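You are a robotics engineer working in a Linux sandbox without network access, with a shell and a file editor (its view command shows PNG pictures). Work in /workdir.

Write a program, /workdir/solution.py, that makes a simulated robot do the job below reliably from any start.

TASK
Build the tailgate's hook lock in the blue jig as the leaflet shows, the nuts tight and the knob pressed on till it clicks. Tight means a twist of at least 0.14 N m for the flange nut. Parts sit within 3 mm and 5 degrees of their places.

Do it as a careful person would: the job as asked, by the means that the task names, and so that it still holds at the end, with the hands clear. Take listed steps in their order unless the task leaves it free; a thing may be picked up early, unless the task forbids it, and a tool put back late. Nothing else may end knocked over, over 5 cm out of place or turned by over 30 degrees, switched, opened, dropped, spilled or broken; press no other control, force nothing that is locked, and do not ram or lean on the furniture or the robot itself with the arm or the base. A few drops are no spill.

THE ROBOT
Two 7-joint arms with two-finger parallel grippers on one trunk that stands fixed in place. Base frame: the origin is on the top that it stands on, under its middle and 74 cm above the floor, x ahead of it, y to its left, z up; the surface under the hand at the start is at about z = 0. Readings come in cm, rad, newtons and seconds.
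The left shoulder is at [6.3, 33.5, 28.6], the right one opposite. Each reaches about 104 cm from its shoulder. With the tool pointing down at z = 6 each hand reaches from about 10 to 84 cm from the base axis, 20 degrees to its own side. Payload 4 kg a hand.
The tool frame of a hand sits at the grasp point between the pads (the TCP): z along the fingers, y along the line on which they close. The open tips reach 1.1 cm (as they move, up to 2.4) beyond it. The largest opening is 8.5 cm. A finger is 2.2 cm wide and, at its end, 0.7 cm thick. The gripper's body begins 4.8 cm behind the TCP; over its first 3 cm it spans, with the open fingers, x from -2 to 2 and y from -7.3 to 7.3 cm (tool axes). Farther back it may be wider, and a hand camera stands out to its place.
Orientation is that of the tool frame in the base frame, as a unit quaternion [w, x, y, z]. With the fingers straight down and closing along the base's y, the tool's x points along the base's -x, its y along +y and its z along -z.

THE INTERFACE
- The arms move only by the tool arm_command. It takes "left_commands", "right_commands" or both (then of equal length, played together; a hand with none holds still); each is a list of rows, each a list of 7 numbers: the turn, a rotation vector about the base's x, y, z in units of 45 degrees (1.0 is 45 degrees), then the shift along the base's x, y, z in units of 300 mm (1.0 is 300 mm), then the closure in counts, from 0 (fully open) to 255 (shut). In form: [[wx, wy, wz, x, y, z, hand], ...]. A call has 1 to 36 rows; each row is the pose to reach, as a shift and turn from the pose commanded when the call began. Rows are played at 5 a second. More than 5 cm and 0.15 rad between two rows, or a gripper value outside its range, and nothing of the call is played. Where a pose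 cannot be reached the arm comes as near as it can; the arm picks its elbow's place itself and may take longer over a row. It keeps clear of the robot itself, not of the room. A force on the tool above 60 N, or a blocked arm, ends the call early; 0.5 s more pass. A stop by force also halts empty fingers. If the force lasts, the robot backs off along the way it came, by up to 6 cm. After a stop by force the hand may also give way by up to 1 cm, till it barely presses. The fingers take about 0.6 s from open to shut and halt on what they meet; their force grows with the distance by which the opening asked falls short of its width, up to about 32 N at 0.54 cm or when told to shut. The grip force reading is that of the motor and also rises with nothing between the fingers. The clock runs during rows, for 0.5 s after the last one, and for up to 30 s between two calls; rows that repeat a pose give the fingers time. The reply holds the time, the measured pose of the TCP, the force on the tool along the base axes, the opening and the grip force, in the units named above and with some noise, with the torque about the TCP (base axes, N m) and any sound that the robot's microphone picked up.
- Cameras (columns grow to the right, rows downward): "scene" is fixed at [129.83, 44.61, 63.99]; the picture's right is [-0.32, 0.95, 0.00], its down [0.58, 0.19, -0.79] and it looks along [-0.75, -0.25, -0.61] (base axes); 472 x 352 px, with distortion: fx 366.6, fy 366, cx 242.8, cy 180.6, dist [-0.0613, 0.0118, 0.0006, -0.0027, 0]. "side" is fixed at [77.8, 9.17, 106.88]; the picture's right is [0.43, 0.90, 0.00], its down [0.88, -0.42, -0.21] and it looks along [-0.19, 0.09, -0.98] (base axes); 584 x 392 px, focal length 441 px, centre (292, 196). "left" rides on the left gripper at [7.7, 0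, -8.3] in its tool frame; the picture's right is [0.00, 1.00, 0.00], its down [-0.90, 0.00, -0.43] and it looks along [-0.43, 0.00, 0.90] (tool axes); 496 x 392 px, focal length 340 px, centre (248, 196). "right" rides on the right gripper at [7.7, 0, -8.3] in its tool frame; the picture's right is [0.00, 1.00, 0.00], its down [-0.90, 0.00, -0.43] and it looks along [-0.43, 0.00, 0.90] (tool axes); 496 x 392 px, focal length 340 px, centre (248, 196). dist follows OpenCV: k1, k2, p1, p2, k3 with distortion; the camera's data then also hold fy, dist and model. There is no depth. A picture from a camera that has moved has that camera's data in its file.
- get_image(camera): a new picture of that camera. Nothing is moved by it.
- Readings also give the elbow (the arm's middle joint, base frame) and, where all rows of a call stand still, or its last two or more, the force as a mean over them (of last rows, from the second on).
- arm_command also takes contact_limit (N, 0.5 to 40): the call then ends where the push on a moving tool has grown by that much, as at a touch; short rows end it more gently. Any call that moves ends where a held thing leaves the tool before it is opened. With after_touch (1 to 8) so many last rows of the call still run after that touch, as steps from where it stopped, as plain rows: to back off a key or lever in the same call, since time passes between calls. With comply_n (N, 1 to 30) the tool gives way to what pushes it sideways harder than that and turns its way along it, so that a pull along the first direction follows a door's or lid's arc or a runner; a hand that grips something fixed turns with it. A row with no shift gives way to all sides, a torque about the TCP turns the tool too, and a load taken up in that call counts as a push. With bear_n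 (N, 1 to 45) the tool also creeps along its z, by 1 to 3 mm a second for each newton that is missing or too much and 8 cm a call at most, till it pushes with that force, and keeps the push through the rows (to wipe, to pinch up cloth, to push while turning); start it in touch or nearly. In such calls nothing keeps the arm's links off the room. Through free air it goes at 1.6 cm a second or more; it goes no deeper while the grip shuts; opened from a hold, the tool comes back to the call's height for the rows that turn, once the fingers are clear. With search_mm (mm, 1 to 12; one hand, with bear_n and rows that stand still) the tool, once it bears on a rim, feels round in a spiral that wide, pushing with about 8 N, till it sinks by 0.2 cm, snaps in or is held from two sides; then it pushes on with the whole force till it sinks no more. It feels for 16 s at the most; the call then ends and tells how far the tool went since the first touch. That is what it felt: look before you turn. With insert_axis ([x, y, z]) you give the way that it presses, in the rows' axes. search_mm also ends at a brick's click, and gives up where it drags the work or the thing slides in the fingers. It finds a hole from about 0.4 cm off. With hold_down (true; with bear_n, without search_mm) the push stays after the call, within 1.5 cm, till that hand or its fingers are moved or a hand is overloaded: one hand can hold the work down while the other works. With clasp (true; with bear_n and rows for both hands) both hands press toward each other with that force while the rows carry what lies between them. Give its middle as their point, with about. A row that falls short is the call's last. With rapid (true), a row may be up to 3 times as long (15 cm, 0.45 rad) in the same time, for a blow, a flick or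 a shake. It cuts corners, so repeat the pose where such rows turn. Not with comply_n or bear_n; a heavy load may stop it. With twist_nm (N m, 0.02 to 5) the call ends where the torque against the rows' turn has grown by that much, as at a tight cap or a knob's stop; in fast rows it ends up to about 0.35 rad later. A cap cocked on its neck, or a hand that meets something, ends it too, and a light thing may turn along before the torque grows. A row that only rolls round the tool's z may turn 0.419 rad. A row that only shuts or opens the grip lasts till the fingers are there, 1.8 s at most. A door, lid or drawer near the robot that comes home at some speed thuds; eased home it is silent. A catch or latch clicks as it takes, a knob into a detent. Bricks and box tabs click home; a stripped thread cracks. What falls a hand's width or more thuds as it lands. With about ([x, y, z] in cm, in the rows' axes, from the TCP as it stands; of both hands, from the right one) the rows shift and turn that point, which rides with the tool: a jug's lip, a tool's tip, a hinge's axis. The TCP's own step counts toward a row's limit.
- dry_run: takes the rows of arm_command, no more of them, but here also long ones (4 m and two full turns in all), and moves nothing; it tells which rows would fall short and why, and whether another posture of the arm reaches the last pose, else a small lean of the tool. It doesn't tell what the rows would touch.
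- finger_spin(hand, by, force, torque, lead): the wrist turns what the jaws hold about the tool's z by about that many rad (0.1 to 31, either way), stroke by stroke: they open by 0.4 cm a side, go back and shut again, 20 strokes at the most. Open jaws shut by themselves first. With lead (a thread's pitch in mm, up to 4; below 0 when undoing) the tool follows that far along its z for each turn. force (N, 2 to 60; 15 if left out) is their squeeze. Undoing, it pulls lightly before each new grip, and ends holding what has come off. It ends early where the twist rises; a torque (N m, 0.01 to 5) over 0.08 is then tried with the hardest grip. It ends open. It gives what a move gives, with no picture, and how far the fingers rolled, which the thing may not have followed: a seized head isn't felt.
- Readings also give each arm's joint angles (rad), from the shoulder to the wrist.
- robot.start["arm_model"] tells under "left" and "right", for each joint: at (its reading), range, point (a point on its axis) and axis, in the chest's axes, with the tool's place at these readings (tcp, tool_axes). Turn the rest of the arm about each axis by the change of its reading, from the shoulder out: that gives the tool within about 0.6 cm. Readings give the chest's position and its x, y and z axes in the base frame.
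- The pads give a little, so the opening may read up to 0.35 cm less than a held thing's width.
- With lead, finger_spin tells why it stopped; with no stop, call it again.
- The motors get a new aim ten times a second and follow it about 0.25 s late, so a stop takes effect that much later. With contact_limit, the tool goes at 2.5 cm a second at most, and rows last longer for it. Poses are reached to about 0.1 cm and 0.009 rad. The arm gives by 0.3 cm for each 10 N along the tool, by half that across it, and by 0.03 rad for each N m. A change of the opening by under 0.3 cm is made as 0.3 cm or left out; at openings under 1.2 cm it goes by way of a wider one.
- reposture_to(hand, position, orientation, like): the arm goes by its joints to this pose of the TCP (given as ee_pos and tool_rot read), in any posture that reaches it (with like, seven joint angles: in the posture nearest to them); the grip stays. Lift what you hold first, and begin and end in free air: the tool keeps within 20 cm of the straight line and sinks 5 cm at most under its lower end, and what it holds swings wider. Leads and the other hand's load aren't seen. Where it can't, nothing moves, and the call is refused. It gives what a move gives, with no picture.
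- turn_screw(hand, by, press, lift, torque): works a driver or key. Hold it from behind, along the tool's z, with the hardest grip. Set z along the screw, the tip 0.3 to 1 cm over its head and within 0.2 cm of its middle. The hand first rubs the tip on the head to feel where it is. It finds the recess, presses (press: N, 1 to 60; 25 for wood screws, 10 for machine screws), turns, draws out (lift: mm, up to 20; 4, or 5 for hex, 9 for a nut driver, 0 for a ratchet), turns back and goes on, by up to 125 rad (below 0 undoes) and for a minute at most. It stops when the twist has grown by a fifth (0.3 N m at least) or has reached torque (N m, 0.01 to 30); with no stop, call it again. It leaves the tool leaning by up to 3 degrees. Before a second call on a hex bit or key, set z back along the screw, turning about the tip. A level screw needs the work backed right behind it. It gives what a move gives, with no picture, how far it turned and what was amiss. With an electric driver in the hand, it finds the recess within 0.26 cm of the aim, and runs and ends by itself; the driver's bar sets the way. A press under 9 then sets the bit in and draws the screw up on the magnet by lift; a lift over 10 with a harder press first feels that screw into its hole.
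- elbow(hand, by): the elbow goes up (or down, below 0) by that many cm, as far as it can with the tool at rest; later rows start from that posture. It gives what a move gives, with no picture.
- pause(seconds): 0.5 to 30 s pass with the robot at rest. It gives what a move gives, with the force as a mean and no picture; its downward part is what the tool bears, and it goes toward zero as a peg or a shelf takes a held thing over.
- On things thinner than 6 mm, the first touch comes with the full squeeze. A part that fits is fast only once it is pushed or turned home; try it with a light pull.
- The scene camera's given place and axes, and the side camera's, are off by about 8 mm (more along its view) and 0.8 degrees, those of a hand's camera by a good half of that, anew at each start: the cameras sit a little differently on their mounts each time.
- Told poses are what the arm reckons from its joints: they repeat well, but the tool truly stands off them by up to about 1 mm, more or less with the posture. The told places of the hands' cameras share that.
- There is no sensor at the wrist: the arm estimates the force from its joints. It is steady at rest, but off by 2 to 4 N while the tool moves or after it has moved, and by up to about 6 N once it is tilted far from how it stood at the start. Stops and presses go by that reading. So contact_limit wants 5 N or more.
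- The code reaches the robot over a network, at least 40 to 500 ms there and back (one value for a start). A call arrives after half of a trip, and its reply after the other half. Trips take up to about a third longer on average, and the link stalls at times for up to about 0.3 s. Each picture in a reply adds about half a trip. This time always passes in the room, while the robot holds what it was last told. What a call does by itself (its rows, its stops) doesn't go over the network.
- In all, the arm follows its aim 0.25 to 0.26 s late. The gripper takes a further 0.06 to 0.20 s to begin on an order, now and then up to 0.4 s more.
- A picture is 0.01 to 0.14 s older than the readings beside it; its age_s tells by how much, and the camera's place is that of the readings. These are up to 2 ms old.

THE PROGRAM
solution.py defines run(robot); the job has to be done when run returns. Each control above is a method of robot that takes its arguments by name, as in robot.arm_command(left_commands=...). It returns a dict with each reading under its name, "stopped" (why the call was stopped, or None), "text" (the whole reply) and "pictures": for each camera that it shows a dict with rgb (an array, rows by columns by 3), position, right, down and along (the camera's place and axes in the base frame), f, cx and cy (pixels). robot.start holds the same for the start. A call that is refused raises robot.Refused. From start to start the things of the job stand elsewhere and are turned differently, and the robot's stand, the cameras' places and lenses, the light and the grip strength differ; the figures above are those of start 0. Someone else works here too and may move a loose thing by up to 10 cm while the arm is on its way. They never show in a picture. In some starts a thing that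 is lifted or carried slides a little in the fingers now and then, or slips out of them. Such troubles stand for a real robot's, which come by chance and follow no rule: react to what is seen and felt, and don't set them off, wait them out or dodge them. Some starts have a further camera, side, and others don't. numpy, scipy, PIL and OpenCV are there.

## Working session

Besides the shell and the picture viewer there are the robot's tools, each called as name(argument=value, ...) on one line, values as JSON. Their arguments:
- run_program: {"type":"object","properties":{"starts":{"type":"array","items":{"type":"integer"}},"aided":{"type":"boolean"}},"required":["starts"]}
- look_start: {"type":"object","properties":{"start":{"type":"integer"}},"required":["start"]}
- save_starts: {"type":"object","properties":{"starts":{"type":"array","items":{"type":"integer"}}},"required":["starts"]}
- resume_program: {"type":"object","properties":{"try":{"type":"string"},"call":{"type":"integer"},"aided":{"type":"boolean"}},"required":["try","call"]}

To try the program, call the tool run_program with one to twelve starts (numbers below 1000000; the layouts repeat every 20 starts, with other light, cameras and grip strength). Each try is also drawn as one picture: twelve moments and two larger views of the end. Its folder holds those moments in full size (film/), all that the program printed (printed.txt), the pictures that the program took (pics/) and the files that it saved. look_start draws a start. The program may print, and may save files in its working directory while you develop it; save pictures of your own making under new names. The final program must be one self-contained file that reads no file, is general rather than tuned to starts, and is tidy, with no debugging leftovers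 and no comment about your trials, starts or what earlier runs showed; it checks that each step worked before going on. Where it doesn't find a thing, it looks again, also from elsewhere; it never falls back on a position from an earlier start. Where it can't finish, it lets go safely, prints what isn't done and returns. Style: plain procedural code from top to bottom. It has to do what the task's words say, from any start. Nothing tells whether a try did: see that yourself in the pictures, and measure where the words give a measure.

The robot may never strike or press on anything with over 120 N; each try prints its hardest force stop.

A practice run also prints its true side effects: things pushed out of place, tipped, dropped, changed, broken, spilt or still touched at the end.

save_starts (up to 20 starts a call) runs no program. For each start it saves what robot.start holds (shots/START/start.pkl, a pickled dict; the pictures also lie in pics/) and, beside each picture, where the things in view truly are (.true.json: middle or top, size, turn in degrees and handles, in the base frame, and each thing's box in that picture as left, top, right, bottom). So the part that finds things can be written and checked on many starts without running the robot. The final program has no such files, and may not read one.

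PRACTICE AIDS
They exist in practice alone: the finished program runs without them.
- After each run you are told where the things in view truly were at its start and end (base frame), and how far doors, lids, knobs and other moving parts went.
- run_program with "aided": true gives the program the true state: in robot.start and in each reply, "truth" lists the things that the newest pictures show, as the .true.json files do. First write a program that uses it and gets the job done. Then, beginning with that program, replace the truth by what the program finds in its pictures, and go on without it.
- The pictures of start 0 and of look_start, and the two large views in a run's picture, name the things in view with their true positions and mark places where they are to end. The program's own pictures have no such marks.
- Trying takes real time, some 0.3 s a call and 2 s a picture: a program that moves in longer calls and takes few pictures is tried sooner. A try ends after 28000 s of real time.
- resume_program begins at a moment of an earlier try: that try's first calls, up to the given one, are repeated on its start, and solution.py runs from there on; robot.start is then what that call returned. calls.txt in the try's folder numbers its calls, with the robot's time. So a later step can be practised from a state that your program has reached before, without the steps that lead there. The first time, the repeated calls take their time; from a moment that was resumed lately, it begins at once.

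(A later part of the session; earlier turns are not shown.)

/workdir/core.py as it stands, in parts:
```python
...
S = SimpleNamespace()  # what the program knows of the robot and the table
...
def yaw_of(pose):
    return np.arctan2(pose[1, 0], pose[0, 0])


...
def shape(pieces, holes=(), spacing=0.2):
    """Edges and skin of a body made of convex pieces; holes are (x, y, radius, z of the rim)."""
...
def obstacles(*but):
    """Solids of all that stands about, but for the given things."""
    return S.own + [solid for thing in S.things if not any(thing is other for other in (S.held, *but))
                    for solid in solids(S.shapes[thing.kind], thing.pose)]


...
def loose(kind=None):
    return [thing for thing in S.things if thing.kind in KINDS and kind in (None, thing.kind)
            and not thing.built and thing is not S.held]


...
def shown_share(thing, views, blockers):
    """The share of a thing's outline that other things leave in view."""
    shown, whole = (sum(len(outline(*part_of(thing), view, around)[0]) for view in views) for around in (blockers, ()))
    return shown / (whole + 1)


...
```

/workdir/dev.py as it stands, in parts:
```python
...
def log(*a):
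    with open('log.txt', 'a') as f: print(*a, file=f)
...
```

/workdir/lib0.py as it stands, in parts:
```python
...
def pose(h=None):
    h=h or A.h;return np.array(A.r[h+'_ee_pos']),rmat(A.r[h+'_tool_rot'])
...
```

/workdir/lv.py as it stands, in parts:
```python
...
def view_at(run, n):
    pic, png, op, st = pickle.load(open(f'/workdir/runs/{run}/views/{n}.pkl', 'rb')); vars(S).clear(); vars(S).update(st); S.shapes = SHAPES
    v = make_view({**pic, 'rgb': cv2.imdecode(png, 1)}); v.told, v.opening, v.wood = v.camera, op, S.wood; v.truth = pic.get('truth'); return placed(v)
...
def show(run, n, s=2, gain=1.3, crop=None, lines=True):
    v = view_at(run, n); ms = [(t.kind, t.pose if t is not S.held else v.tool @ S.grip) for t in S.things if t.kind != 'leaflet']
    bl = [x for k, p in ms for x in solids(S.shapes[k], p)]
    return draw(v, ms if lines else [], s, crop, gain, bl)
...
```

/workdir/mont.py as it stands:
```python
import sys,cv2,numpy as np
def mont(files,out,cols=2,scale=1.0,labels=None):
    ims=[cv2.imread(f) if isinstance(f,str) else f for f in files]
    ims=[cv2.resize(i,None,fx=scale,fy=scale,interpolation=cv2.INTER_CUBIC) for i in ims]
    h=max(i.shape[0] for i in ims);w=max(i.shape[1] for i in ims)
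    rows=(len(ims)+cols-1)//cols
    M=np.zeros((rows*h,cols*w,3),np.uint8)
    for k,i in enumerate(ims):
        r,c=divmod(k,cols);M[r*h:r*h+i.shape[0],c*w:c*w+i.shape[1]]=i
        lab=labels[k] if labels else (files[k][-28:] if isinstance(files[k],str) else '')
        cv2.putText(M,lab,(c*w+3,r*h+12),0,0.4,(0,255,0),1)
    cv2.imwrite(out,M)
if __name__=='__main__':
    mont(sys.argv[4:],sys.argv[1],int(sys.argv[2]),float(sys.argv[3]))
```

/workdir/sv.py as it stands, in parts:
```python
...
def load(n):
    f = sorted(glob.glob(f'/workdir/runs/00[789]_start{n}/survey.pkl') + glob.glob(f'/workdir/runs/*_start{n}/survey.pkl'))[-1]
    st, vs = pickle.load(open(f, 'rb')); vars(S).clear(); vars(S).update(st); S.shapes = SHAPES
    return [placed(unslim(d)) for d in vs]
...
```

```bash
cd /workdir && cp -r src src_024 && python t5.py '02[34]' "back plate" "cover plate" 2>&1 | cut -c1-170; cat sv.py | head -60
```

```text
back plate
20 F38 lean  40 pad[-0.2  2.6  4. ] perp  0.8 along -1.7 | 0.9:-0.0,0.01 0.8:-0.0,0.03 0.9:-0.0,0.00 0.9:0.0,0.01
21 F30 lean   0 pad[-0.   2.6  3.5] perp -0.2 along  1.8 | 0.8:-0.3,-0.01 0.7:-0.1,0.00 0.7:-0.2,-0.01 0.8:0.0,-0.00
24 F31 lean  48 pad[-0.1  2.6  3.9] perp  1.2 along -1.5 | 0.9:0.0,0.01 0.9:-0.0,0.01 0.9:0.0,-0.00 0.9:0.1,0.00
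28 F44 lean  40 pad[0.2 2.8 3.3] perp  1.1 along  1.6 | 0.9:-0.0,0.01 1.0:0.0,0.00 0.9:0.0,0.00 0.9:0.0,-0.00
29 F40 lean  48 pad[-0.2  2.8  3.7] perp  1.9 along -0.8 | 0.9:-0.0,0.00 0.8:0.0,0.00 0.9:-0.0,0.00 0.9:-0.0,0.02
32 F29 lean   0 pad[0.  2.6 3.5] perp -0.1 along  1.8 | 0.8:-0.1,0.00 0.8:-0.0,0.00 0.8:0.0,0.00 0.8:0.1,-0.00
22 F40 lean  48 pad[-0.3  2.9  3.7] perp  2.0 along -0.8 | 1.0:-0.0,0.01 1.0:-0.0,0.01 0.9:-0.0,0.00 0.9:-0.0,0.00
23 F28 lean -24 pad[0.3 2.7 3.6] perp -0.2 along -1.8 | 0.9:-0.0,-0.00 0.9:-0.0,0.00 0.9:-0.0,-0.00 0.9:0.1,0.01
25 F42 lean  40 pad[-0.2  2.9  3.3] perp  2.0 along -0.8 | 1.0:-0.0,0.01 0.9:0.0,0.00 0.9:0.0,0.00 0.9:-0.0,0.03
26 F26 lean  48 pad[-0.1  2.3  3.7] perp -1.1 along -1.0 | 0.5:-0.8,-0.26 0.8:-0.4,-0.23 0.4:1.2,-0.34
27 F28 lean  48 pad[-0.2  2.8  3.7] perp  1.9 along -0.8 | 0.9:-0.5,0.35 0.3:-0.2,0.07 0.3:-0.6,0.01
27 F29 lean  -0 pad[0.  2.6 3.5] perp -0.1 along  1.8 | 0.9:-0.0,-0.00 0.9:-0.0,0.00 0.9:0.0,-0.00 0.9:-0.0,-0.00
30 F32 lean  48 pad[0.  2.9 3.8] perp  2.0 along  0.6 | 0.4:0.0,-0.01 0.5:-0.0,-0.00 0.5:-0.6,0.01 0.4:-0.6,-0.00
31 F28 lean  32 pad[0.2 2.3 2.8] perp -1.4 along  0.3 | 0.9:-0.5,-0.23 0.9:-0.1,-0.03
31 F28 lean   8 pad[0.1 2.6 3.3] perp -0.0 along  1.8 | 1.0:-0.0,0.00 0.9:-0.0,0.01 0.9:0.0,-0.00 0.9:0.1,-0.04
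33 F30 lean  -0 pad[0.  2.6 3.7] perp -0.1 along  1.8 | 0.8:-0.1,0.01 0.8:0.2,-0.01 0.9:0.0,-0.00 0.9:-0.0,-0.01
34 F32 lean  48 pad[-0.3  2.9  3.7] perp  2.0 along -0.8 | 0.7:-0.4,0.18 0.3:-0.9,-0.01 0.2:0.1,-0.06
34 F32 lean   0 pad[0.  2.6 3.5] perp  0.1 along -1.8 | 0.6:-1.2,-0.02 0.9:-0.4,0.02 0.9:-0.1,0.00 0.9:0.0,0.02
35 F33 lean  16 pad[0.2 2.7 3.3] perp  0.5 along  1.8 | 0.8:0.1,-0.01 0.8:-0.2,0.04 0.9:0.0,-0.00 0.9:0.0,-0.01
36 F43 lean   0 pad[0.  2.6 3.5] perp -0.1 along  1.8 | 0.9:-0.0,0.00 0.9:-0.0,0.00 0.9:0.0,-0.00 0.9:0.0,-0.00
37 F43 lean   8 pad[0.1 2.6 3.3] perp -0.1 along  1.8 | 1.0:-0.0,-0.00 1.0:-0.0,0.00 1.0:0.0,-0.00 0.9:0.0,-0.00
cover plate
20 F34 lean  -8 pad[ 1.1 -4.7  1.4] perp  0.1 along  4.1 | 0.8:-0.0,-0.00 0.9:-0.0,0.00 0.8:0.0,-0.00 0.9:0.0,-0.00
21 F25 lean   8 pad[ 1.  -4.7  1.2] perp  0.2 along  4.1 | 1.0:-0.0,-0.00 0.9:-0.0,0.00
21 F25 lean   0 pad[ 1.1 -4.7  1.2] perp -0.1 along -4.1 | 0.9:-0.0,0.00 0.9:-0.0,0.00 0.9:-0.0,0.00 1.0:0.0,0.00
24 F26 lean   0 pad[ 1.2 -4.7  1.1] perp  0.0 along  4.1 | 1.0:-0.0,0.00 1.0:0.0,-0.00 1.0:-0.0,0.00 0.9:0.0,0.00
28 F39 lean  -8 pad[ 1.2 -4.6  1.4] perp -0.0 along  4.1 | 0.9:-0.0,0.00 0.9:0.0,-0.00 0.9:-0.0,0.00 0.9:0.0,0.00
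29 F35 lean  -8 pad[ 1.  -4.7  1.3] perp -0.2 along -4.1 | 0.9:-0.0,-0.00 0.9:-0.0,0.00 0.8:-0.0,-0.00 0.9:0.0,0.00
32 F26 lean -24 pad[ 0.9 -4.7  1.5] perp -0.3 along -4.1 | 1.0:-0.0,-0.00 1.0:-0.0,0.00 1.0:-0.0,-0.00 1.0:0.0,-0.00
22 F35 lean   0 pad[ 1.1 -4.7  1.2] perp  0.1 along  4.1 | 1.0:-0.0,0.00 0.9:-0.0,0.00 1.0:0.0,-0.00 0.9:0.0,-0.00
23 F29 lean  24 pad[ 0.  -4.8  1.4] perp  4.2 along -1.2 | 0.9:-0.0,0.01 0.9:-0.0,0.01
23 F25 lean  -0 pad[ 1.1 -4.7  1.1] perp -0.1 along -4.1 | 0.9:-0.0,0.00 0.9:-0.0,-0.00 0.9:0.0,-0.00 1.0:0.1,-0.00
25 F38 lean  -8 pad[ 1.2 -4.7  1.3] perp  0.0 along  4.1 | 0.8:-0.0,-0.00 0.9:-0.0,-0.00
25 F38 lean   0 pad[ 1.1 -4.7  1.1] perp  0.0 along  4.1 | 1.0:-0.0,0.00 0.9:-0.0,-0.00 0.9:-0.0,0.00 0.9:0.0,-0.00
27 F25 lean   0 pad[ 1.1 -4.7  1.1] perp  0.1 along  4.1 | 1.0:-0.0,0.00 1.0:-0.0,-0.00 1.0:-0.0,0.00 0.9:0.0,-0.00
31 F24 lean  -0 pad[ 1.2 -4.7  1.2] perp  0.0 along  4.1 | 0.9:-0.1,-0.00 0.9:-0.0,0.00 1.0:-0.0,-0.00 1.0:0.1,-0.00
33 F25 lean  -0 pad[ 1.1 -4.7  1.1] perp -0.1 along -4.1 | 1.0:-0.0,0.00 1.0:-0.0,0.00 1.0:0.0,0.00 1.0:0.1,-0.00
34 F29 lean -16 pad[ 1.1 -4.7  1.4] perp  0.1 along  4.1 | 0.9:-0.0,-0.00 0.9:-0.0,0.00 0.9:0.0,-0.00 0.9:0.0,-0.00
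35 F28 lean   0 pad[ 1.  -4.7  1.2] perp  0.2 along  4.1 | 
35 F29 lean   0 pad[ 1.1 -4.7  1.2] perp  0.1 along  4.1 | 0.9:-0.0,0.00 0.9:-0.0,0.00 0.9:-0.0,0.00 0.9:0.0,-0.00
36 F38 lean -32 pad[ 1.  -4.7  1.7] perp -0.2 along -4.1 | 0.9:-0.0,0.00 0.9:-0.0,-0.00 0.9:0.0,0.00 0.9:0.0,0.00
37 F42 lean  32 pad[-0.  -4.7  1.4] perp  4.1 along -1.2 | 0.9:-0.0,0.00 0.9:-0.0,0.01
37 F38 lean  16 pad[ 1.1 -4.7  1.4] perp -0.1 along -4.1 | 1.0:-0.0,0.00 1.0:-0.0,-0.00 1.0:0.0,-0.00 1.0:0.1,-0.04
exec(open('/workdir/core.py').read())
import pickle, glob, json, time
from mont import mont
np.set_printoptions(precision=3, suppress=True, linewidth=200)
SHAPES = make_shapes()
def unslim(d):
    v = SimpleNamespace(**d); v.image = d['rgb'].astype(np.float32) / 2; v.rgb = np.clip(v.image, 0, 255).astype(np.uint8); return v
def load(n):
    f = sorted(glob.glob(f'/workdir/runs/00[789]_start{n}/survey.pkl') + glob.glob(f'/workdir/runs/*_start{n}/survey.pkl'))[-1]
    st, vs = pickle.load(open(f, 'rb')); vars(S).clear(); vars(S).update(st); S.shapes = SHAPES
    return [placed(unslim(d)) for d in vs]
def draw(v, ms, s=2, crop=None, gain=1.5, bl=()):
    im = cv2.resize(cv2.convertScaleAbs(np.clip(v.image, 0, 255).astype(np.uint8)[..., ::-1], alpha=gain), None, fx=s, fy=s, interpolation=cv2.INTER_CUBIC)
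    for m, T in ms:
        P, _ = outline(S.shapes[m] if isinstance(m, str) else m, T, v, bl)
        for u in (project(v, P) + .5) * s - .5: cv2.circle(im, (int(u[0] * 8), int(u[1] * 8)), 4, (255, 0, 255), -1, cv2.LINE_AA, 3)
    if crop is not None:
        u = project(v, np.array(crop[0], float)); w = crop[1]; x, y = int(np.clip(u[0] - w, 0, 496 - 2 * w)), int(np.clip(u[1] - w, 0, 392 - 2 * w)); im = im[y * s:(y + 2 * w) * s, x * s:(x + 2 * w) * s]
    return im
NAMES = {'back plate': 'back plate', 'lock hook': 'hook', 'lock lever': 'lever', 'link bar': 'link bar', 'pivot bush': 'bush', 'thrust washer': 'washer', 'spacer collar': 'collar', 'link pin': 'link pin', 'rubber buffer': 'buffer', 'cover plate': 'cover plate', 'safety pin': 'safety pin', 'flange nut': 'nut'}
def truths(n):
    out = {}
    for f in glob.glob(f'/workdir/shots/{n % 20}/pics/*.true.json'):
        for t in json.load(open(f))['things']:
            if t['name'] in NAMES: out[tuple(t['centre'])] = (NAMES[t['name']], t)
    return list(out.values())
```

```bash
cd /workdir && cat > t7.py <<'E'
import glob, re, sys, collections, numpy as np
R = collections.defaultdict(list)
for d in sorted(glob.glob(f'runs/{sys.argv[1]}*')):
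    for l in open(d + '/log.txt'):
        m = re.match(r'   # (grip|settle) ([a-z ]+?) (-?\d\S*)', l)
        if m: R[m.group(1), m.group(2)].append((float(m.group(3)), d.split('start')[1]))
for k in sorted(R):
    a = sorted(R[k]); print(k, len(a), 'med %.2f' % a[len(a) // 2][0], ' '.join(f'{v:.2f}/{s}' for v, s in a[:9]))
E
python t7.py '02[34]'; grep -h "# final" runs/02[34]*/log.txt | sed 's/np.float64//g; s/[()]//g' | cut -c1-420 | head -8
```

```text
('grip', 'back plate') 100 med 0.89 0.18/34 0.25/27 0.26/27 0.30/34 0.40/26 0.42/30 0.43/30 0.47/30 0.49/30
('grip', 'buffer') 118 med 0.73 0.51/29 0.55/23 0.56/33 0.56/34 0.58/29 0.58/30 0.60/34 0.60/20 0.60/27
('grip', 'bush') 160 med 0.86 0.00/22 0.60/31 0.65/23 0.67/20 0.68/25 0.68/36 0.68/20 0.68/23 0.69/21
('grip', 'collar') 167 med 0.84 0.56/21 0.64/21 0.68/21 0.68/36 0.69/27 0.69/34 0.70/24 0.70/20 0.70/36
('grip', 'cover plate') 93 med 0.93 0.81/25 0.81/20 0.82/25 0.84/20 0.84/20 0.85/29 0.86/29 0.86/36 0.86/20
('grip', 'hook') 111 med 0.94 0.81/27 0.82/20 0.82/33 0.82/20 0.82/21 0.84/33 0.85/27 0.86/33 0.86/33
('grip', 'knob') 80 med 0.93 0.82/27 0.84/27 0.84/27 0.84/28 0.85/27 0.85/31 0.85/20 0.85/27 0.86/24
('grip', 'lever') 107 med 0.96 0.91/25 0.91/21 0.91/36 0.92/24 0.92/33 0.92/34 0.92/25 0.92/33 0.92/36
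('grip', 'link bar') 80 med 0.95 0.91/34 0.91/36 0.91/20 0.91/20 0.91/36 0.91/36 0.92/33 0.92/36 0.92/36
('grip', 'link pin') 160 med 0.92 0.74/36 0.75/36 0.77/36 0.77/37 0.79/21 0.79/20 0.80/21 0.81/21 0.81/23
('grip', 'nut') 289 med 0.87 0.59/33 0.61/36 0.62/36 0.62/33 0.64/36 0.65/36 0.67/36 0.67/21 0.67/36
('grip', 'safety pin') 107 med 0.95 0.80/21 0.83/34 0.84/33 0.85/20 0.85/20 0.85/32 0.86/21 0.87/29 0.87/29
('grip', 'washer') 160 med 0.89 0.60/24 0.67/25 0.68/20 0.74/20 0.74/36 0.76/36 0.76/28 0.77/21 0.79/20
('settle', 'back plate') 17 med 0.92 0.51/30 0.59/21 0.79/33 0.82/36 0.84/23 0.88/31 0.90/27 0.91/37 0.92/32
('settle', 'buffer') 16 med 0.86 0.80/25 0.80/35 0.83/37 0.83/29 0.85/34 0.85/33 0.85/36 0.86/21 0.86/24
('settle', 'bush') 32 med 0.95 0.24/34 0.84/23 0.87/35 0.88/25 0.89/32 0.90/37 0.91/33 0.92/35 0.92/22
('settle', 'collar') 32 med 0.93 0.82/20 0.83/37 0.84/29 0.84/31 0.85/36 0.86/28 0.87/31 0.89/24 0.90/29
('settle', 'cover plate') 16 med 0.75 0.57/20 0.59/36 0.66/34 0.67/29 0.69/23 0.73/24 0.75/31 0.75/25 0.75/33
('settle', 'hook') 16 med 0.93 0.82/36 0.83/20 0.84/32 0.87/37 0.90/27 0.90/28 0.92/21 0.92/29 0.93/35
('settle', 'knob') 16 med 0.89 0.43/37 0.71/36 0.77/21 0.80/24 0.81/33 0.83/27 0.86/34 0.87/20 0.89/29
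('settle', 'lever') 16 med 0.92 0.86/37 0.87/28 0.90/21 0.90/31 0.90/34 0.90/20 0.91/27 0.91/22 0.92/33
('settle', 'link bar') 16 med 0.97 0.91/21 0.94/33 0.94/32 0.95/29 0.96/23 0.96/28 0.96/22 0.96/37 0.97/20
('settle', 'link pin') 32 med 0.91 0.71/21 0.80/31 0.80/22 0.81/20 0.82/36 0.85/34 0.86/24 0.87/23 0.88/24
('settle', 'nut') 48 med 0.87 0.76/34 0.76/20 0.76/36 0.79/28 0.79/36 0.79/34 0.82/22 0.82/29 0.82/31
('settle', 'safety pin') 16 med 0.94 0.52/31 0.72/21 0.82/20 0.85/23 0.86/24 0.90/33 0.92/25 0.93/22 0.94/36
('settle', 'washer') 32 med 0.95 0.58/24 0.83/23 0.85/34 0.85/37 0.88/21 0.89/23 0.91/28 0.92/25 0.93/20
   # final ['back p', 0.62, 0.88, 'buffer', 0.07, 0.77, 'bush', 0.0, 0.0, 'bush', 0.0, 0.0, 'washer', 0.0, 0.0, 'washer', 0.0, 0.0, 'lever', 0.14, 0.79, 'hook', 0.38, 0.2, 'link b', 0.0, 0.0, 'link p', 0.0, 0.0, 'link p', 0.0, 0.0, 'collar', 0.0, 0.0, 'collar', 0.0, 0.0, 'cover ', 0.81, 0.9, 'nut', 0.96, 0.78, 'nut', 0.82, 0.8, 'nut', 0.98, 0.89, 'safety', 0.67, 0.75, 'knob', 0.94, 0.84]
   # final ['back p', 0.59, 0.9, 'buffer', 0.1, 0.43, 'bush', 0.0, 0.0, 'bush', 0.0, 0.0, 'washer', 0.0, 0.0, 'washer', 0.0, 0.0, 'lever', 0.11, 0.85, 'hook', 0.44, 0.92, 'link b', 0.0, 0.0, 'link p', 0.0, 0.0, 'link p', 0.0, 0.0, 'collar', 0.0, 0.0, 'collar', 0.0, 0.0, 'cover ', 0.8, 0.92, 'nut', 0.97, 0.82, 'nut', 0.98, 0.85, 'nut', 0.84, 0.64, 'safety', 0.69, 0.87, 'knob', 1.0, 0.93]
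   # final ['back p', 0.6, 0.88, 'buffer', 0.02, 0.88, 'bush', 0.0, 0.0, 'bush', 0.0, 0.0, 'washer', 0.0, 0.0, 'washer', 0.0, 0.0, 'lever', 0.1, 0.81, 'hook', 0.35, 0.87, 'link b', 0.0, 0.0, 'link p', 0.0, 0.0, 'link p', 0.0, 0.0, 'collar', 0.0, 0.0, 'collar', 0.0, 0.0, 'cover ', 0.8, 0.89, 'nut', 0.97, 0.9, 'nut', 0.99, 0.91, 'nut', 0.84, 0.71, 'safety', 0.73, 0.88, 'knob', 1.0, 0.8]
   # final ['back p', 0.59, 0.89, 'buffer', 0.08, 0.83, 'bush', 0.0, 0.0, 'bush', 0.0, 0.0, 'washer', 0.0, 0.0, 'washer', 0.0, 0.0, 'lever', 0.14, 0.87, 'hook', 0.36, 0.93, 'link b', 0.0, 0.0, 'link p', 0.0, 0.0, 'link p', 0.0, 0.0, 'collar', 0.0, 0.0, 'collar', 0.0, 0.0, 'cover ', 0.82, 0.86, 'nut', 0.95, 0.89, 'nut', 0.94, 0.94, 'nut', 0.96, 0.94, 'safety', 0.58, 0.89, 'knob', 1.0, 0.92]
   # final ['back p', 0.6, 0.89, 'buffer', 0.05, 0.89, 'bush', 0.0, 0.0, 'bush', 0.0, 0.0, 'washer', 0.0, 0.0, 'washer', 0.0, 0.0, 'lever', 0.1, 0.75, 'hook', 0.4, 0.66, 'link b', 0.0, 0.0, 'link p', 0.0, 0.0, 'link p', 0.0, 0.0, 'collar', 0.0, 0.0, 'collar', 0.0, 0.0, 'cover ', 0.8, 0.92, 'nut', 0.97, 0.89, 'nut', 0.87, 0.91, 'nut', 0.87, 0.91, 'safety', 0.69, 0.9, 'knob', 1.0, 0.9]
   # final ['back p', 0.41, 0.83, 'buffer', 0.0, 0.0, 'bush', 0.0, 0.0, 'bush', 0.0, 0.0, 'washer', 0.0, 0.0, 'washer', 0.0, 0.0, 'lever', 0.16, 0.83, 'hook', 0.31, 0.98, 'link b', 0.17, 0.98, 'link p', 0.03, 0.11, 'link p', 0.0, 0.0, 'collar', 0.0, 0.0, 'collar', 0.0, 0.0, 'cover ', 0.78, 0.95, 'nut', 0.99, 0.92, 'nut', 0.98, 0.9, 'nut', 0.96, 0.9, 'safety', 0.76, 0.97, 'knob', 1.0, 0.92]
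   # final ['back p', 0.57, 0.93, 'buffer', 0.04, 0.8, 'bush', 0.0, 0.0, 'bush', 0.0, 0.0, 'washer', 0.0, 0.0, 'washer', 0.0, 0.0, 'lever', 0.11, 0.87, 'hook', 0.33, 0.94, 'link b', 0.0, 0.0, 'link p', 0.0, 0.0, 'link p', 0.0, 0.0, 'collar', 0.0, 0.0, 'collar', 0.0, 0.0, 'cover ', 0.79, 0.92, 'nut', 0.95, 0.93, 'nut', 0.98, 0.93, 'nut', 0.98, 0.92, 'safety', 0.72, 0.97, 'knob', 1.0, 0.89]
   # final ['back p', 0.43, 0.92, 'buffer', 0.0, 0.0, 'bush', 0.0, 0.0, 'bush', 0.0, 0.0, 'washer', 0.0, 0.0, 'washer', 0.0, 0.0, 'lever', 0.14, 0.77, 'hook', 0.46, 0.96, 'link b', 0.14, 0.92, 'link p', 0.02, 0.6, 'link p', 0.0, 0.0, 'collar', 0.0, 0.0, 'collar', 0.0, 0.0, 'cover ', 0.79, 0.95, 'nut', 0.86, 0.88, 'nut', 0.95, 0.94, 'nut', 0.83, 0.95, 'safety', 0.71, 0.99, 'knob', 1.0, 0.96]
```

```bash
cd /workdir && python - <<'E'
import cv2, glob, numpy as np
ims=[cv2.imread(f) for f in ['start0/pics/000_scene.png','start0/pics/000_side.png']]
ims=[cv2.resize(i,None,fx=1.6,fy=1.6,interpolation=cv2.INTER_CUBIC) for i in ims]
h=max(i.shape[0] for i in ims); cv2.imwrite('v/a.png',np.hstack([cv2.copyMakeBorder(i,0,h-i.shape[0],0,0,0) for i in ims]))
E
cat start0/pics/000_scene.json | head -c 600; python - <<'E'
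import json,glob
for f in glob.glob('/workdir/shots/0/pics/*scene*.true.json'):
    for t in json.load(open(f))['things']:
        if 'leaf' in t['name'] or 'stand' in t['name']: print(t)
E
grep -n "closer\|SLIP\|CHECK" runs/024_start26/log.txt | cut -c1-250 | head -30
```

```text
{"position": [129.83, 44.61, 63.99], "right": [-0.316, 0.9488, 0.0], "down": [0.5822, 0.1939, -0.7896], "along": [-0.7492, -0.2495, -0.6136], "f": 366.6, "cx": 242.8, "cy": 180.6, "fy": 366.0, "dist": [-0.0613, 0.0118, 0.0006, -0.0027, 0], "model": "radial", "age_s": 0.038}49:CHECKPOINT 46 step 0 back plate
104:   # closer back plate 0.813 [ 41.002 -11.332   3.05 ] [(np.float64(0.68), array([ 41.857, -11.293,   0.057]), array([-0.,  0.,  1.])), (np.float64(0.62), array([ 38.132, -13.895,   0.207]), array([-0.,  0.,  1.])), (np.float64(0.54), array([ 37.
156:CHECKPOINT 130 end
```

View /workdir/v/a.png

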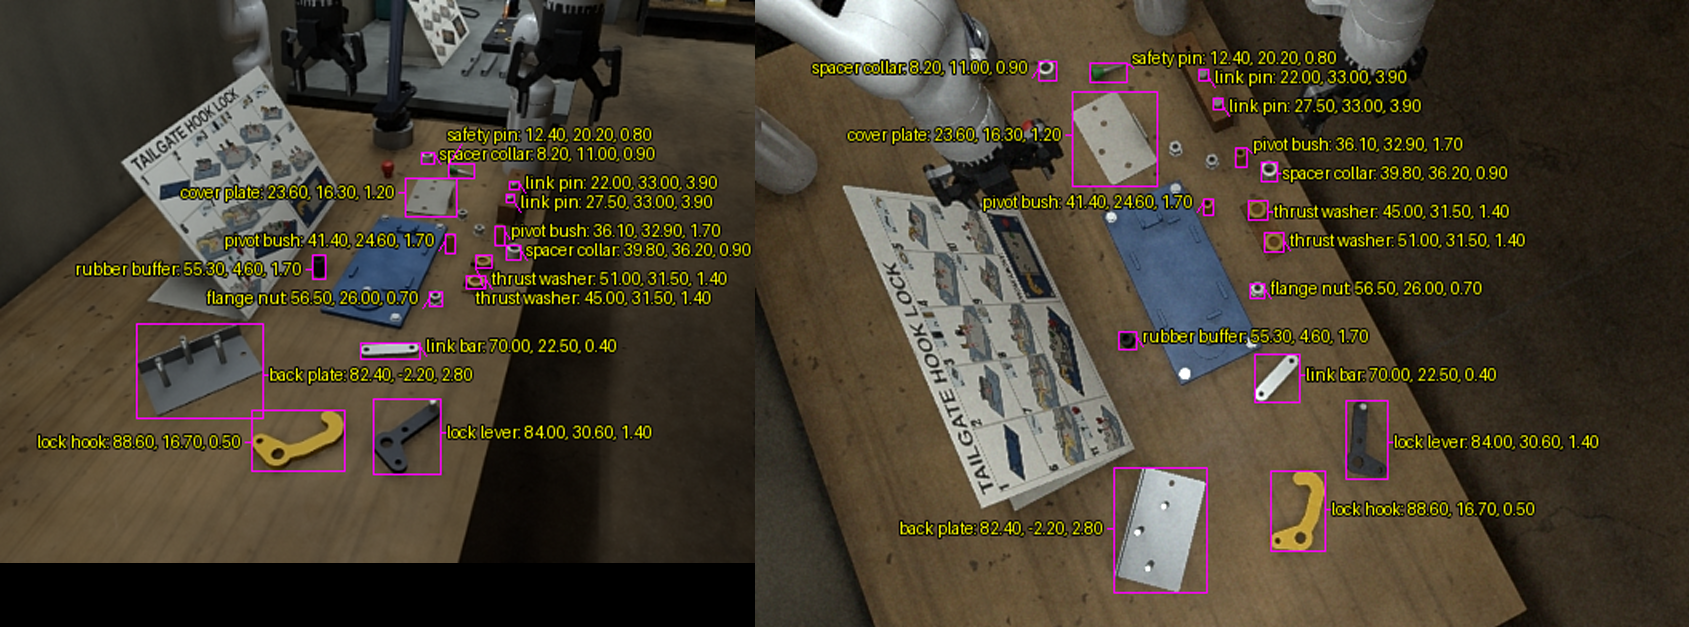

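```bash
cd /workdir && sed -n 49,156p runs/024_start26/log.txt | cut -c1-190 | grep -v "^[0-9]* t=.* arm_co 2r" | head -90
```

```text
CHECKPOINT 46 step 0 back plate
48 t=113.3 repost   -> [77.97, 1.29, 13.12] F [2.8, 1.8, -2.6] T [-0.43, -0.09, -0.31] op 1.81 0.1  | 
49 image left
50 t=115.3 arm_co 3r d=[3.962 5.772 0.006] w=[0.005 0.002 0.003] g=201  -> [81.96, 7.07, 13.11] F [2.0, 1.2, -1.0] T [-0.37, -0.01, -0.03] op 1.81 0.0  | 
51 image left
   # review back plate 0.955 [90.71  -2.352  0.17 ] True
   # plan back plate 6.078 True [87.41  -0.925  5.059] 48.002
52 t=117.7 arm_co 4r d=[ 5.47  -7.989 -4.22 ] w=[-0.001 -0.001  0.001] g=201  -> [87.38, -0.95, 8.88] F [1.1, -0.1, -0.1] T [-0.16, 0.08, -0.03] op 1.81 0.1  | 
53 image left
   # still 0.748
54 t=120.9 arm_co 10r d=[ 0.009  0.008 -3.835] w=[-0.001 -0.001 -0.   ] g=201 {'contact_limit': 9} -> [87.48, -0.97, 5.03] F [2.8, 0.8, -0.6] T [-0.19, 0.23, 0.04] op 1.81 0.1  | 
56 image left
   # grip back plate 0.939 [-0.024 -0.006 -0.043 -0.002  0.001  0.003] 0.97
57 t=124.4 arm_co 4r d=[-1.826  0.768  0.014] w=[0.    0.002 0.   ] g=254 {'contact_limit': 15} -> [85.61, -0.18, 5.08] F [4.0, 0.1, 1.2] T [0.09, 0.34, -0.21] op 0.97 26.0  | 
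58 t=127.0 arm_co 9r d=[-0.003 -0.006  4.007] w=[-0.002 -0.003 -0.001] g=254 {'contact_limit': 14.3} -> [85.55, -0.2, 9.11] F [2.9, 1.0, -5.2] T [-0.26, 0.4, -0.2] op 0.97 25.3  | 
59 image left
   # grip back plate 0.497 [ 0.83   0.196 -0.773  0.01  -0.255 -0.056] 0.97
61 t=136.0 repost   -> [41.98, 23.97, 23.95] F [0.0, 0.6, -4.8] T [-0.12, -0.11, 0.08] op 0.97 25.4  | 
62 t=144.7 repost   -> [49.65, 11.73, 11.11] F [2.8, -2.9, -3.8] T [-0.07, 0.15, 0.36] op 0.97 25.7  | 
63 image left
   # grip back plate 0.788 [ 0.669 -0.009 -0.385 -0.001 -0.232 -0.016] 0.97
   # lock [ 0.062  0.096 -0.006 -0.     0.    -0.   ]
64 t=154.2 repost   -> [42.04, 23.94, 23.96] F [1.1, -1.2, -5.7] T [0.05, 0.16, -0.08] op 0.97 25.8  | 
65 t=165.0 repost   -> [42.98, 2.38, 14.63] F [0.4, 0.5, -5.9] T [-0.02, 0.04, 0.02] op 0.97 26.6  | 
66 image left
   # grip back plate 0.395 [ 1.084  0.018  1.242 -0.016 -0.343  0.004] 0.97
67 t=167.2 arm_co 3r d=[-0.343 -0.379 -0.546] w=[ 0.287 -0.186 -0.006] g=254  -> [42.67, 2.0, 14.14] F [2.5, -2.1, -5.1] T [0.25, 0.24, 0.13] op 0.97 25.8  | 
68 t=170.8 arm_co 14r d=[-0.01   0.    -2.567] w=[ 0.002 -0.001  0.002] g=254 {'contact_limit': 6} -> [42.59, 2.05, 11.53] F [1.8, 0.6, -5.6] T [-0.05, 0.18, 0.08] op 0.97 25.6  | 
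   # down -0.063 [41.     0.     6.313]
70 t=173.7 arm_co 4r d=[-0.002  0.01   5.012] w=[ 0.001 -0.001  0.001] g=201  -> [42.61, 2.03, 16.51] F [1.7, -0.2, -0.4] T [-0.09, 0.07, 0.04] op 1.83 0.0  | 
71 t=175.8 arm_co 1r d=[-0.007  0.     1.267] w=[-0.001 -0.001 -0.   ] g=201  -> [42.59, 2.05, 17.74] F [2.6, -0.6, -0.5] T [0.15, 0.17, -0.06] op 1.83 0.0  | 
72 t=189.4 repost   -> [45.77, 13.66, 17.78] F [-1.0, 0.5, -1.6] T [-0.32, 0.17, 0.24] op 1.83 0.1  | 
73 t=190.4 arm_co 1r d=[ 0.039  0.03  -2.975] w=[ 0.003 -0.001  0.003] g=201  -> [45.86, 13.7, 14.86] F [-2.5, 2.0, -0.1] T [-0.08, 0.02, 0.58] op 1.83 0.2  | 
74 image left
75 t=192.9 arm_co 3r d=[ 6.094 -3.156 -1.335] w=[ 0.     0.002 -0.002] g=201  -> [51.96, 10.68, 13.56] F [-1.5, 2.4, -1.4] T [-0.42, -0.04, 0.4] op 1.83 0.0  | 
76 image left
   # review back plate 0.228 [40.882 -0.028  6.134] True
   # review nut 0.915 [32.724  9.959  0.097] False
78 t=198.7 arm_co 3r d=[-2.944  4.398  0.356] w=[ 0.097 -0.27  -0.068] g=1  -> [48.96, 14.86, 13.8] F [-1.7, 1.5, -1.0] T [-0.22, 0.09, 0.46] op 8.53 0.1  | 
79 image left
80 t=201.8 arm_co 5r d=[-3.086 -8.348  5.278] w=[ 0.402 -0.309 -0.255] g=1  -> [45.89, 6.65, 19.06] F [0.2, -1.7, -1.2] T [0.1, -0.11, -0.03] op 8.53 0.0  | 
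81 image left
82 t=204.3 arm_co 6r d=[-7.292 -5.064  0.671] w=[ 0.23  -0.397 -0.516] g=1  -> [38.63, 1.55, 19.77] F [1.1, 0.7, -0.2] T [0.0, 0.08, 0.03] op 8.53 0.1  | 
83 image left
84 t=212.3 repost   -> [28.96, -11.67, 14.47] F [2.6, 0.8, -1.2] T [-0.17, 0.12, -0.11] op 8.53 0.0  | 
85 image left
86 t=217.4 repost   -> [40.28, -9.43, 19.48] F [1.4, 0.3, 0.2] T [-0.09, 0.07, -0.14] op 8.53 0.0  | 
87 image left
88 t=220.5 arm_co 7r d=[ 3.7    2.981 -0.439] w=[0.14  0.183 0.785] g=1  -> [43.98, -6.49, 19.02] F [2.9, 0.6, -0.7] T [-0.12, 0.29, 0.01] op 8.53 0.1  | 
89 image left
   # closer back plate 0.813 [ 41.002 -11.332   3.05 ] [(np.float64(0.68), array([ 41.857, -11.293,   0.057]), array([-0.,  0.,  1.])), (np.float64(0.62), array([ 38.132, -13.895,   0.207]),
90 t=231.0 arm_co 3r d=[-0.614 -0.809 -4.352] w=[ 0.     0.001 -0.263] g=1  -> [43.36, -7.31, 14.75] F [0.7, -0.7, -0.4] T [0.2, -0.09, 0.02] op 8.53 0.0  | 
91 image left
92 t=233.8 arm_co 5r d=[-3.357 -1.577  0.128] w=[-0.162 -0.161 -0.522] g=1  -> [40.05, -8.93, 14.9] F [-0.3, 0.4, -0.8] T [0.06, -0.14, 0.04] op 8.53 0.0  | 
93 image left
   # review back plate 0.903 [ 41.648 -11.268   0.059] True
94 t=241.1 arm_co 1r d=[-0.222  0.046 -0.02 ] w=[ 0.     0.001 -0.001] g=1  -> [39.86, -8.84, 14.88] F [0.4, 1.6, -0.3] T [-0.15, -0.16, -0.03] op 8.53 0.1  | 
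95 image left
96 t=244.4 arm_co 7r d=[ 2.239  2.058 -0.162] w=[0.141 0.185 0.783] g=1  -> [42.06, -6.8, 14.71] F [0.7, 0.4, -0.7] T [-0.28, 0.04, -0.02] op 8.53 0.1  | 
97 image left
   # review back plate 0.904 [ 41.612 -11.303   0.108] True
98 t=251.8 arm_co 1r d=[-0.038 -0.028  0.041] w=[ 0.001 -0.001 -0.   ] g=1  -> [42.06, -6.8, 14.72] F [0.7, 0.5, -0.5] T [-0.31, 0.04, -0.02] op 8.53 0.1  | 
99 image left
100 t=255.1 arm_co 7r d=[-2.27  -2.06   0.152] w=[-0.142 -0.185 -0.781] g=1  -> [39.76, -8.9, 14.95] F [1.2, 0.7, -2.3] T [-0.13, 0.1, -0.08] op 8.53 0.1  | 
101 image left
   # review back plate 0.918 [ 41.454 -11.335   0.139] True
102 t=262.4 arm_co 1r d=[-0.157 -0.023  0.01 ] w=[-0.     0.001 -0.   ] g=1  -> [39.55, -8.88, 14.85] F [1.2, 2.1, -0.8] T [-0.21, 0.1, -0.11] op 8.53 0.0  | 
103 image left
104 t=265.4 arm_co 5r d=[ 3.375  1.583 -0.129] w=[0.162 0.162 0.52 ] g=1  -> [42.93, -7.3, 14.72] F [1.3, -0.8, -2.2] T [-0.06, 0.06, -0.08] op 8.53 0.0  | 
105 image left
   # review back plate 0.906 [ 41.52  -11.333   0.229] True
106 t=272.8 arm_co 1r d=[ 0.077 -0.002  0.103] w=[-0.     0.001  0.   ] g=1  -> [43.05, -7.36, 14.85] F [1.1, -2.6, -0.9] T [0.26, 0.04, -0.1] op 8.53 0.0  | 
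107 image left
108 t=276.1 arm_co 7r d=[-2.719 -1.387  0.149] w=[-0.184 -0.14  -0.781] g=1  -> [40.34, -8.7, 15.05] F [0.5, 1.1, -2.1] T [-0.26, -0.16, 0.07] op 8.53 0.0  | 
109 image left
   # review back plate 0.925 [ 41.664 -11.317   0.224] True
110 t=283.5 arm_co 1r d=[ 0.137  0.012 -0.019] w=[ 0.001 -0.    -0.001] g=1  -> [40.46, -8.73, 15.03] F [0.0, 0.5, -2.2] T [-0.27, -0.24, 0.06] op 8.53 0.1  | 
111 image left
112 t=286.7 arm_co 7r d=[ 2.713  1.412 -0.158] w=[0.186 0.142 0.782] g=1  -> [43.14, -7.34, 14.86] F [2.8, 0.0, -1.8] T [-0.12, 0.31, 0.0] op 8.53 0.0  | 
113 image left
   # review back plate 0.911 [ 41.64  -11.302   0.194] True
114 t=294.4 arm_co 1r d=[-0.015  0.028 -0.033] w=[-0.001 -0.    -0.001] g=1  -> [43.15, -7.32, 14.83] F [2.8, 0.0, -1.8] T [-0.12, 0.31, -0.01] op 8.53 0.1  | 
115 image left
116 t=297.5 arm_co 5r d=[-3.36  -1.577  0.145] w=[-0.164 -0.162 -0.521] g=1  -> [39.79, -8.83, 14.97] F [0.5, 0.0, 0.2] T [0.0, -0.03, -0.04] op 8.53 0.1  | 
117 image left
   # review back plate 0.912 [ 41.577 -11.301   0.15 ] True
118 t=305.1 arm_co 1r d=[-0.063 -0.011 -0.045] w=[ 0.001 -0.001  0.   ] g=1  -> [39.74, -8.91, 14.92] F [0.0, 0.0, -0.9] T [-0.04, -0.02, -0.02] op 8.53 0.0  | 
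119 image left
120 t=308.5 arm_co 7r d=[ 2.254  2.069 -0.147] w=[0.143 0.185 0.781] g=1  -> [41.98, -6.79, 14.66] F [2.4, -0.2, -3.4] T [-0.09, 0.22, 0.04] op 8.53 0.1  | 
121 image left
```

```bash
cd /workdir && cat > e.py <<'E'
exec(open('lv.py').read().split("if __name__")[0])
run='024_start26'
V=[view_at(run,n) for n in (85,87,89)]
print(S.leaflet.pose[:3,3], yaw_of(S.leaflet.pose))
v=view_at(run,93); th=loose('back plate')[0]; print(th.pose[:3,3], shown_share(th,V,obstacles(th)))
mont([show(run,n,1) for n in (79,81,83,85,89,93)],'/workdir/v/a.png',3,1,['79','81','83','85','89','93'])
E
python e.py
```

```text
[55.383 -5.3    0.01 ] -3.0315926535897937
[ 41.857 -11.293   0.057] 0.35603345280764637
```

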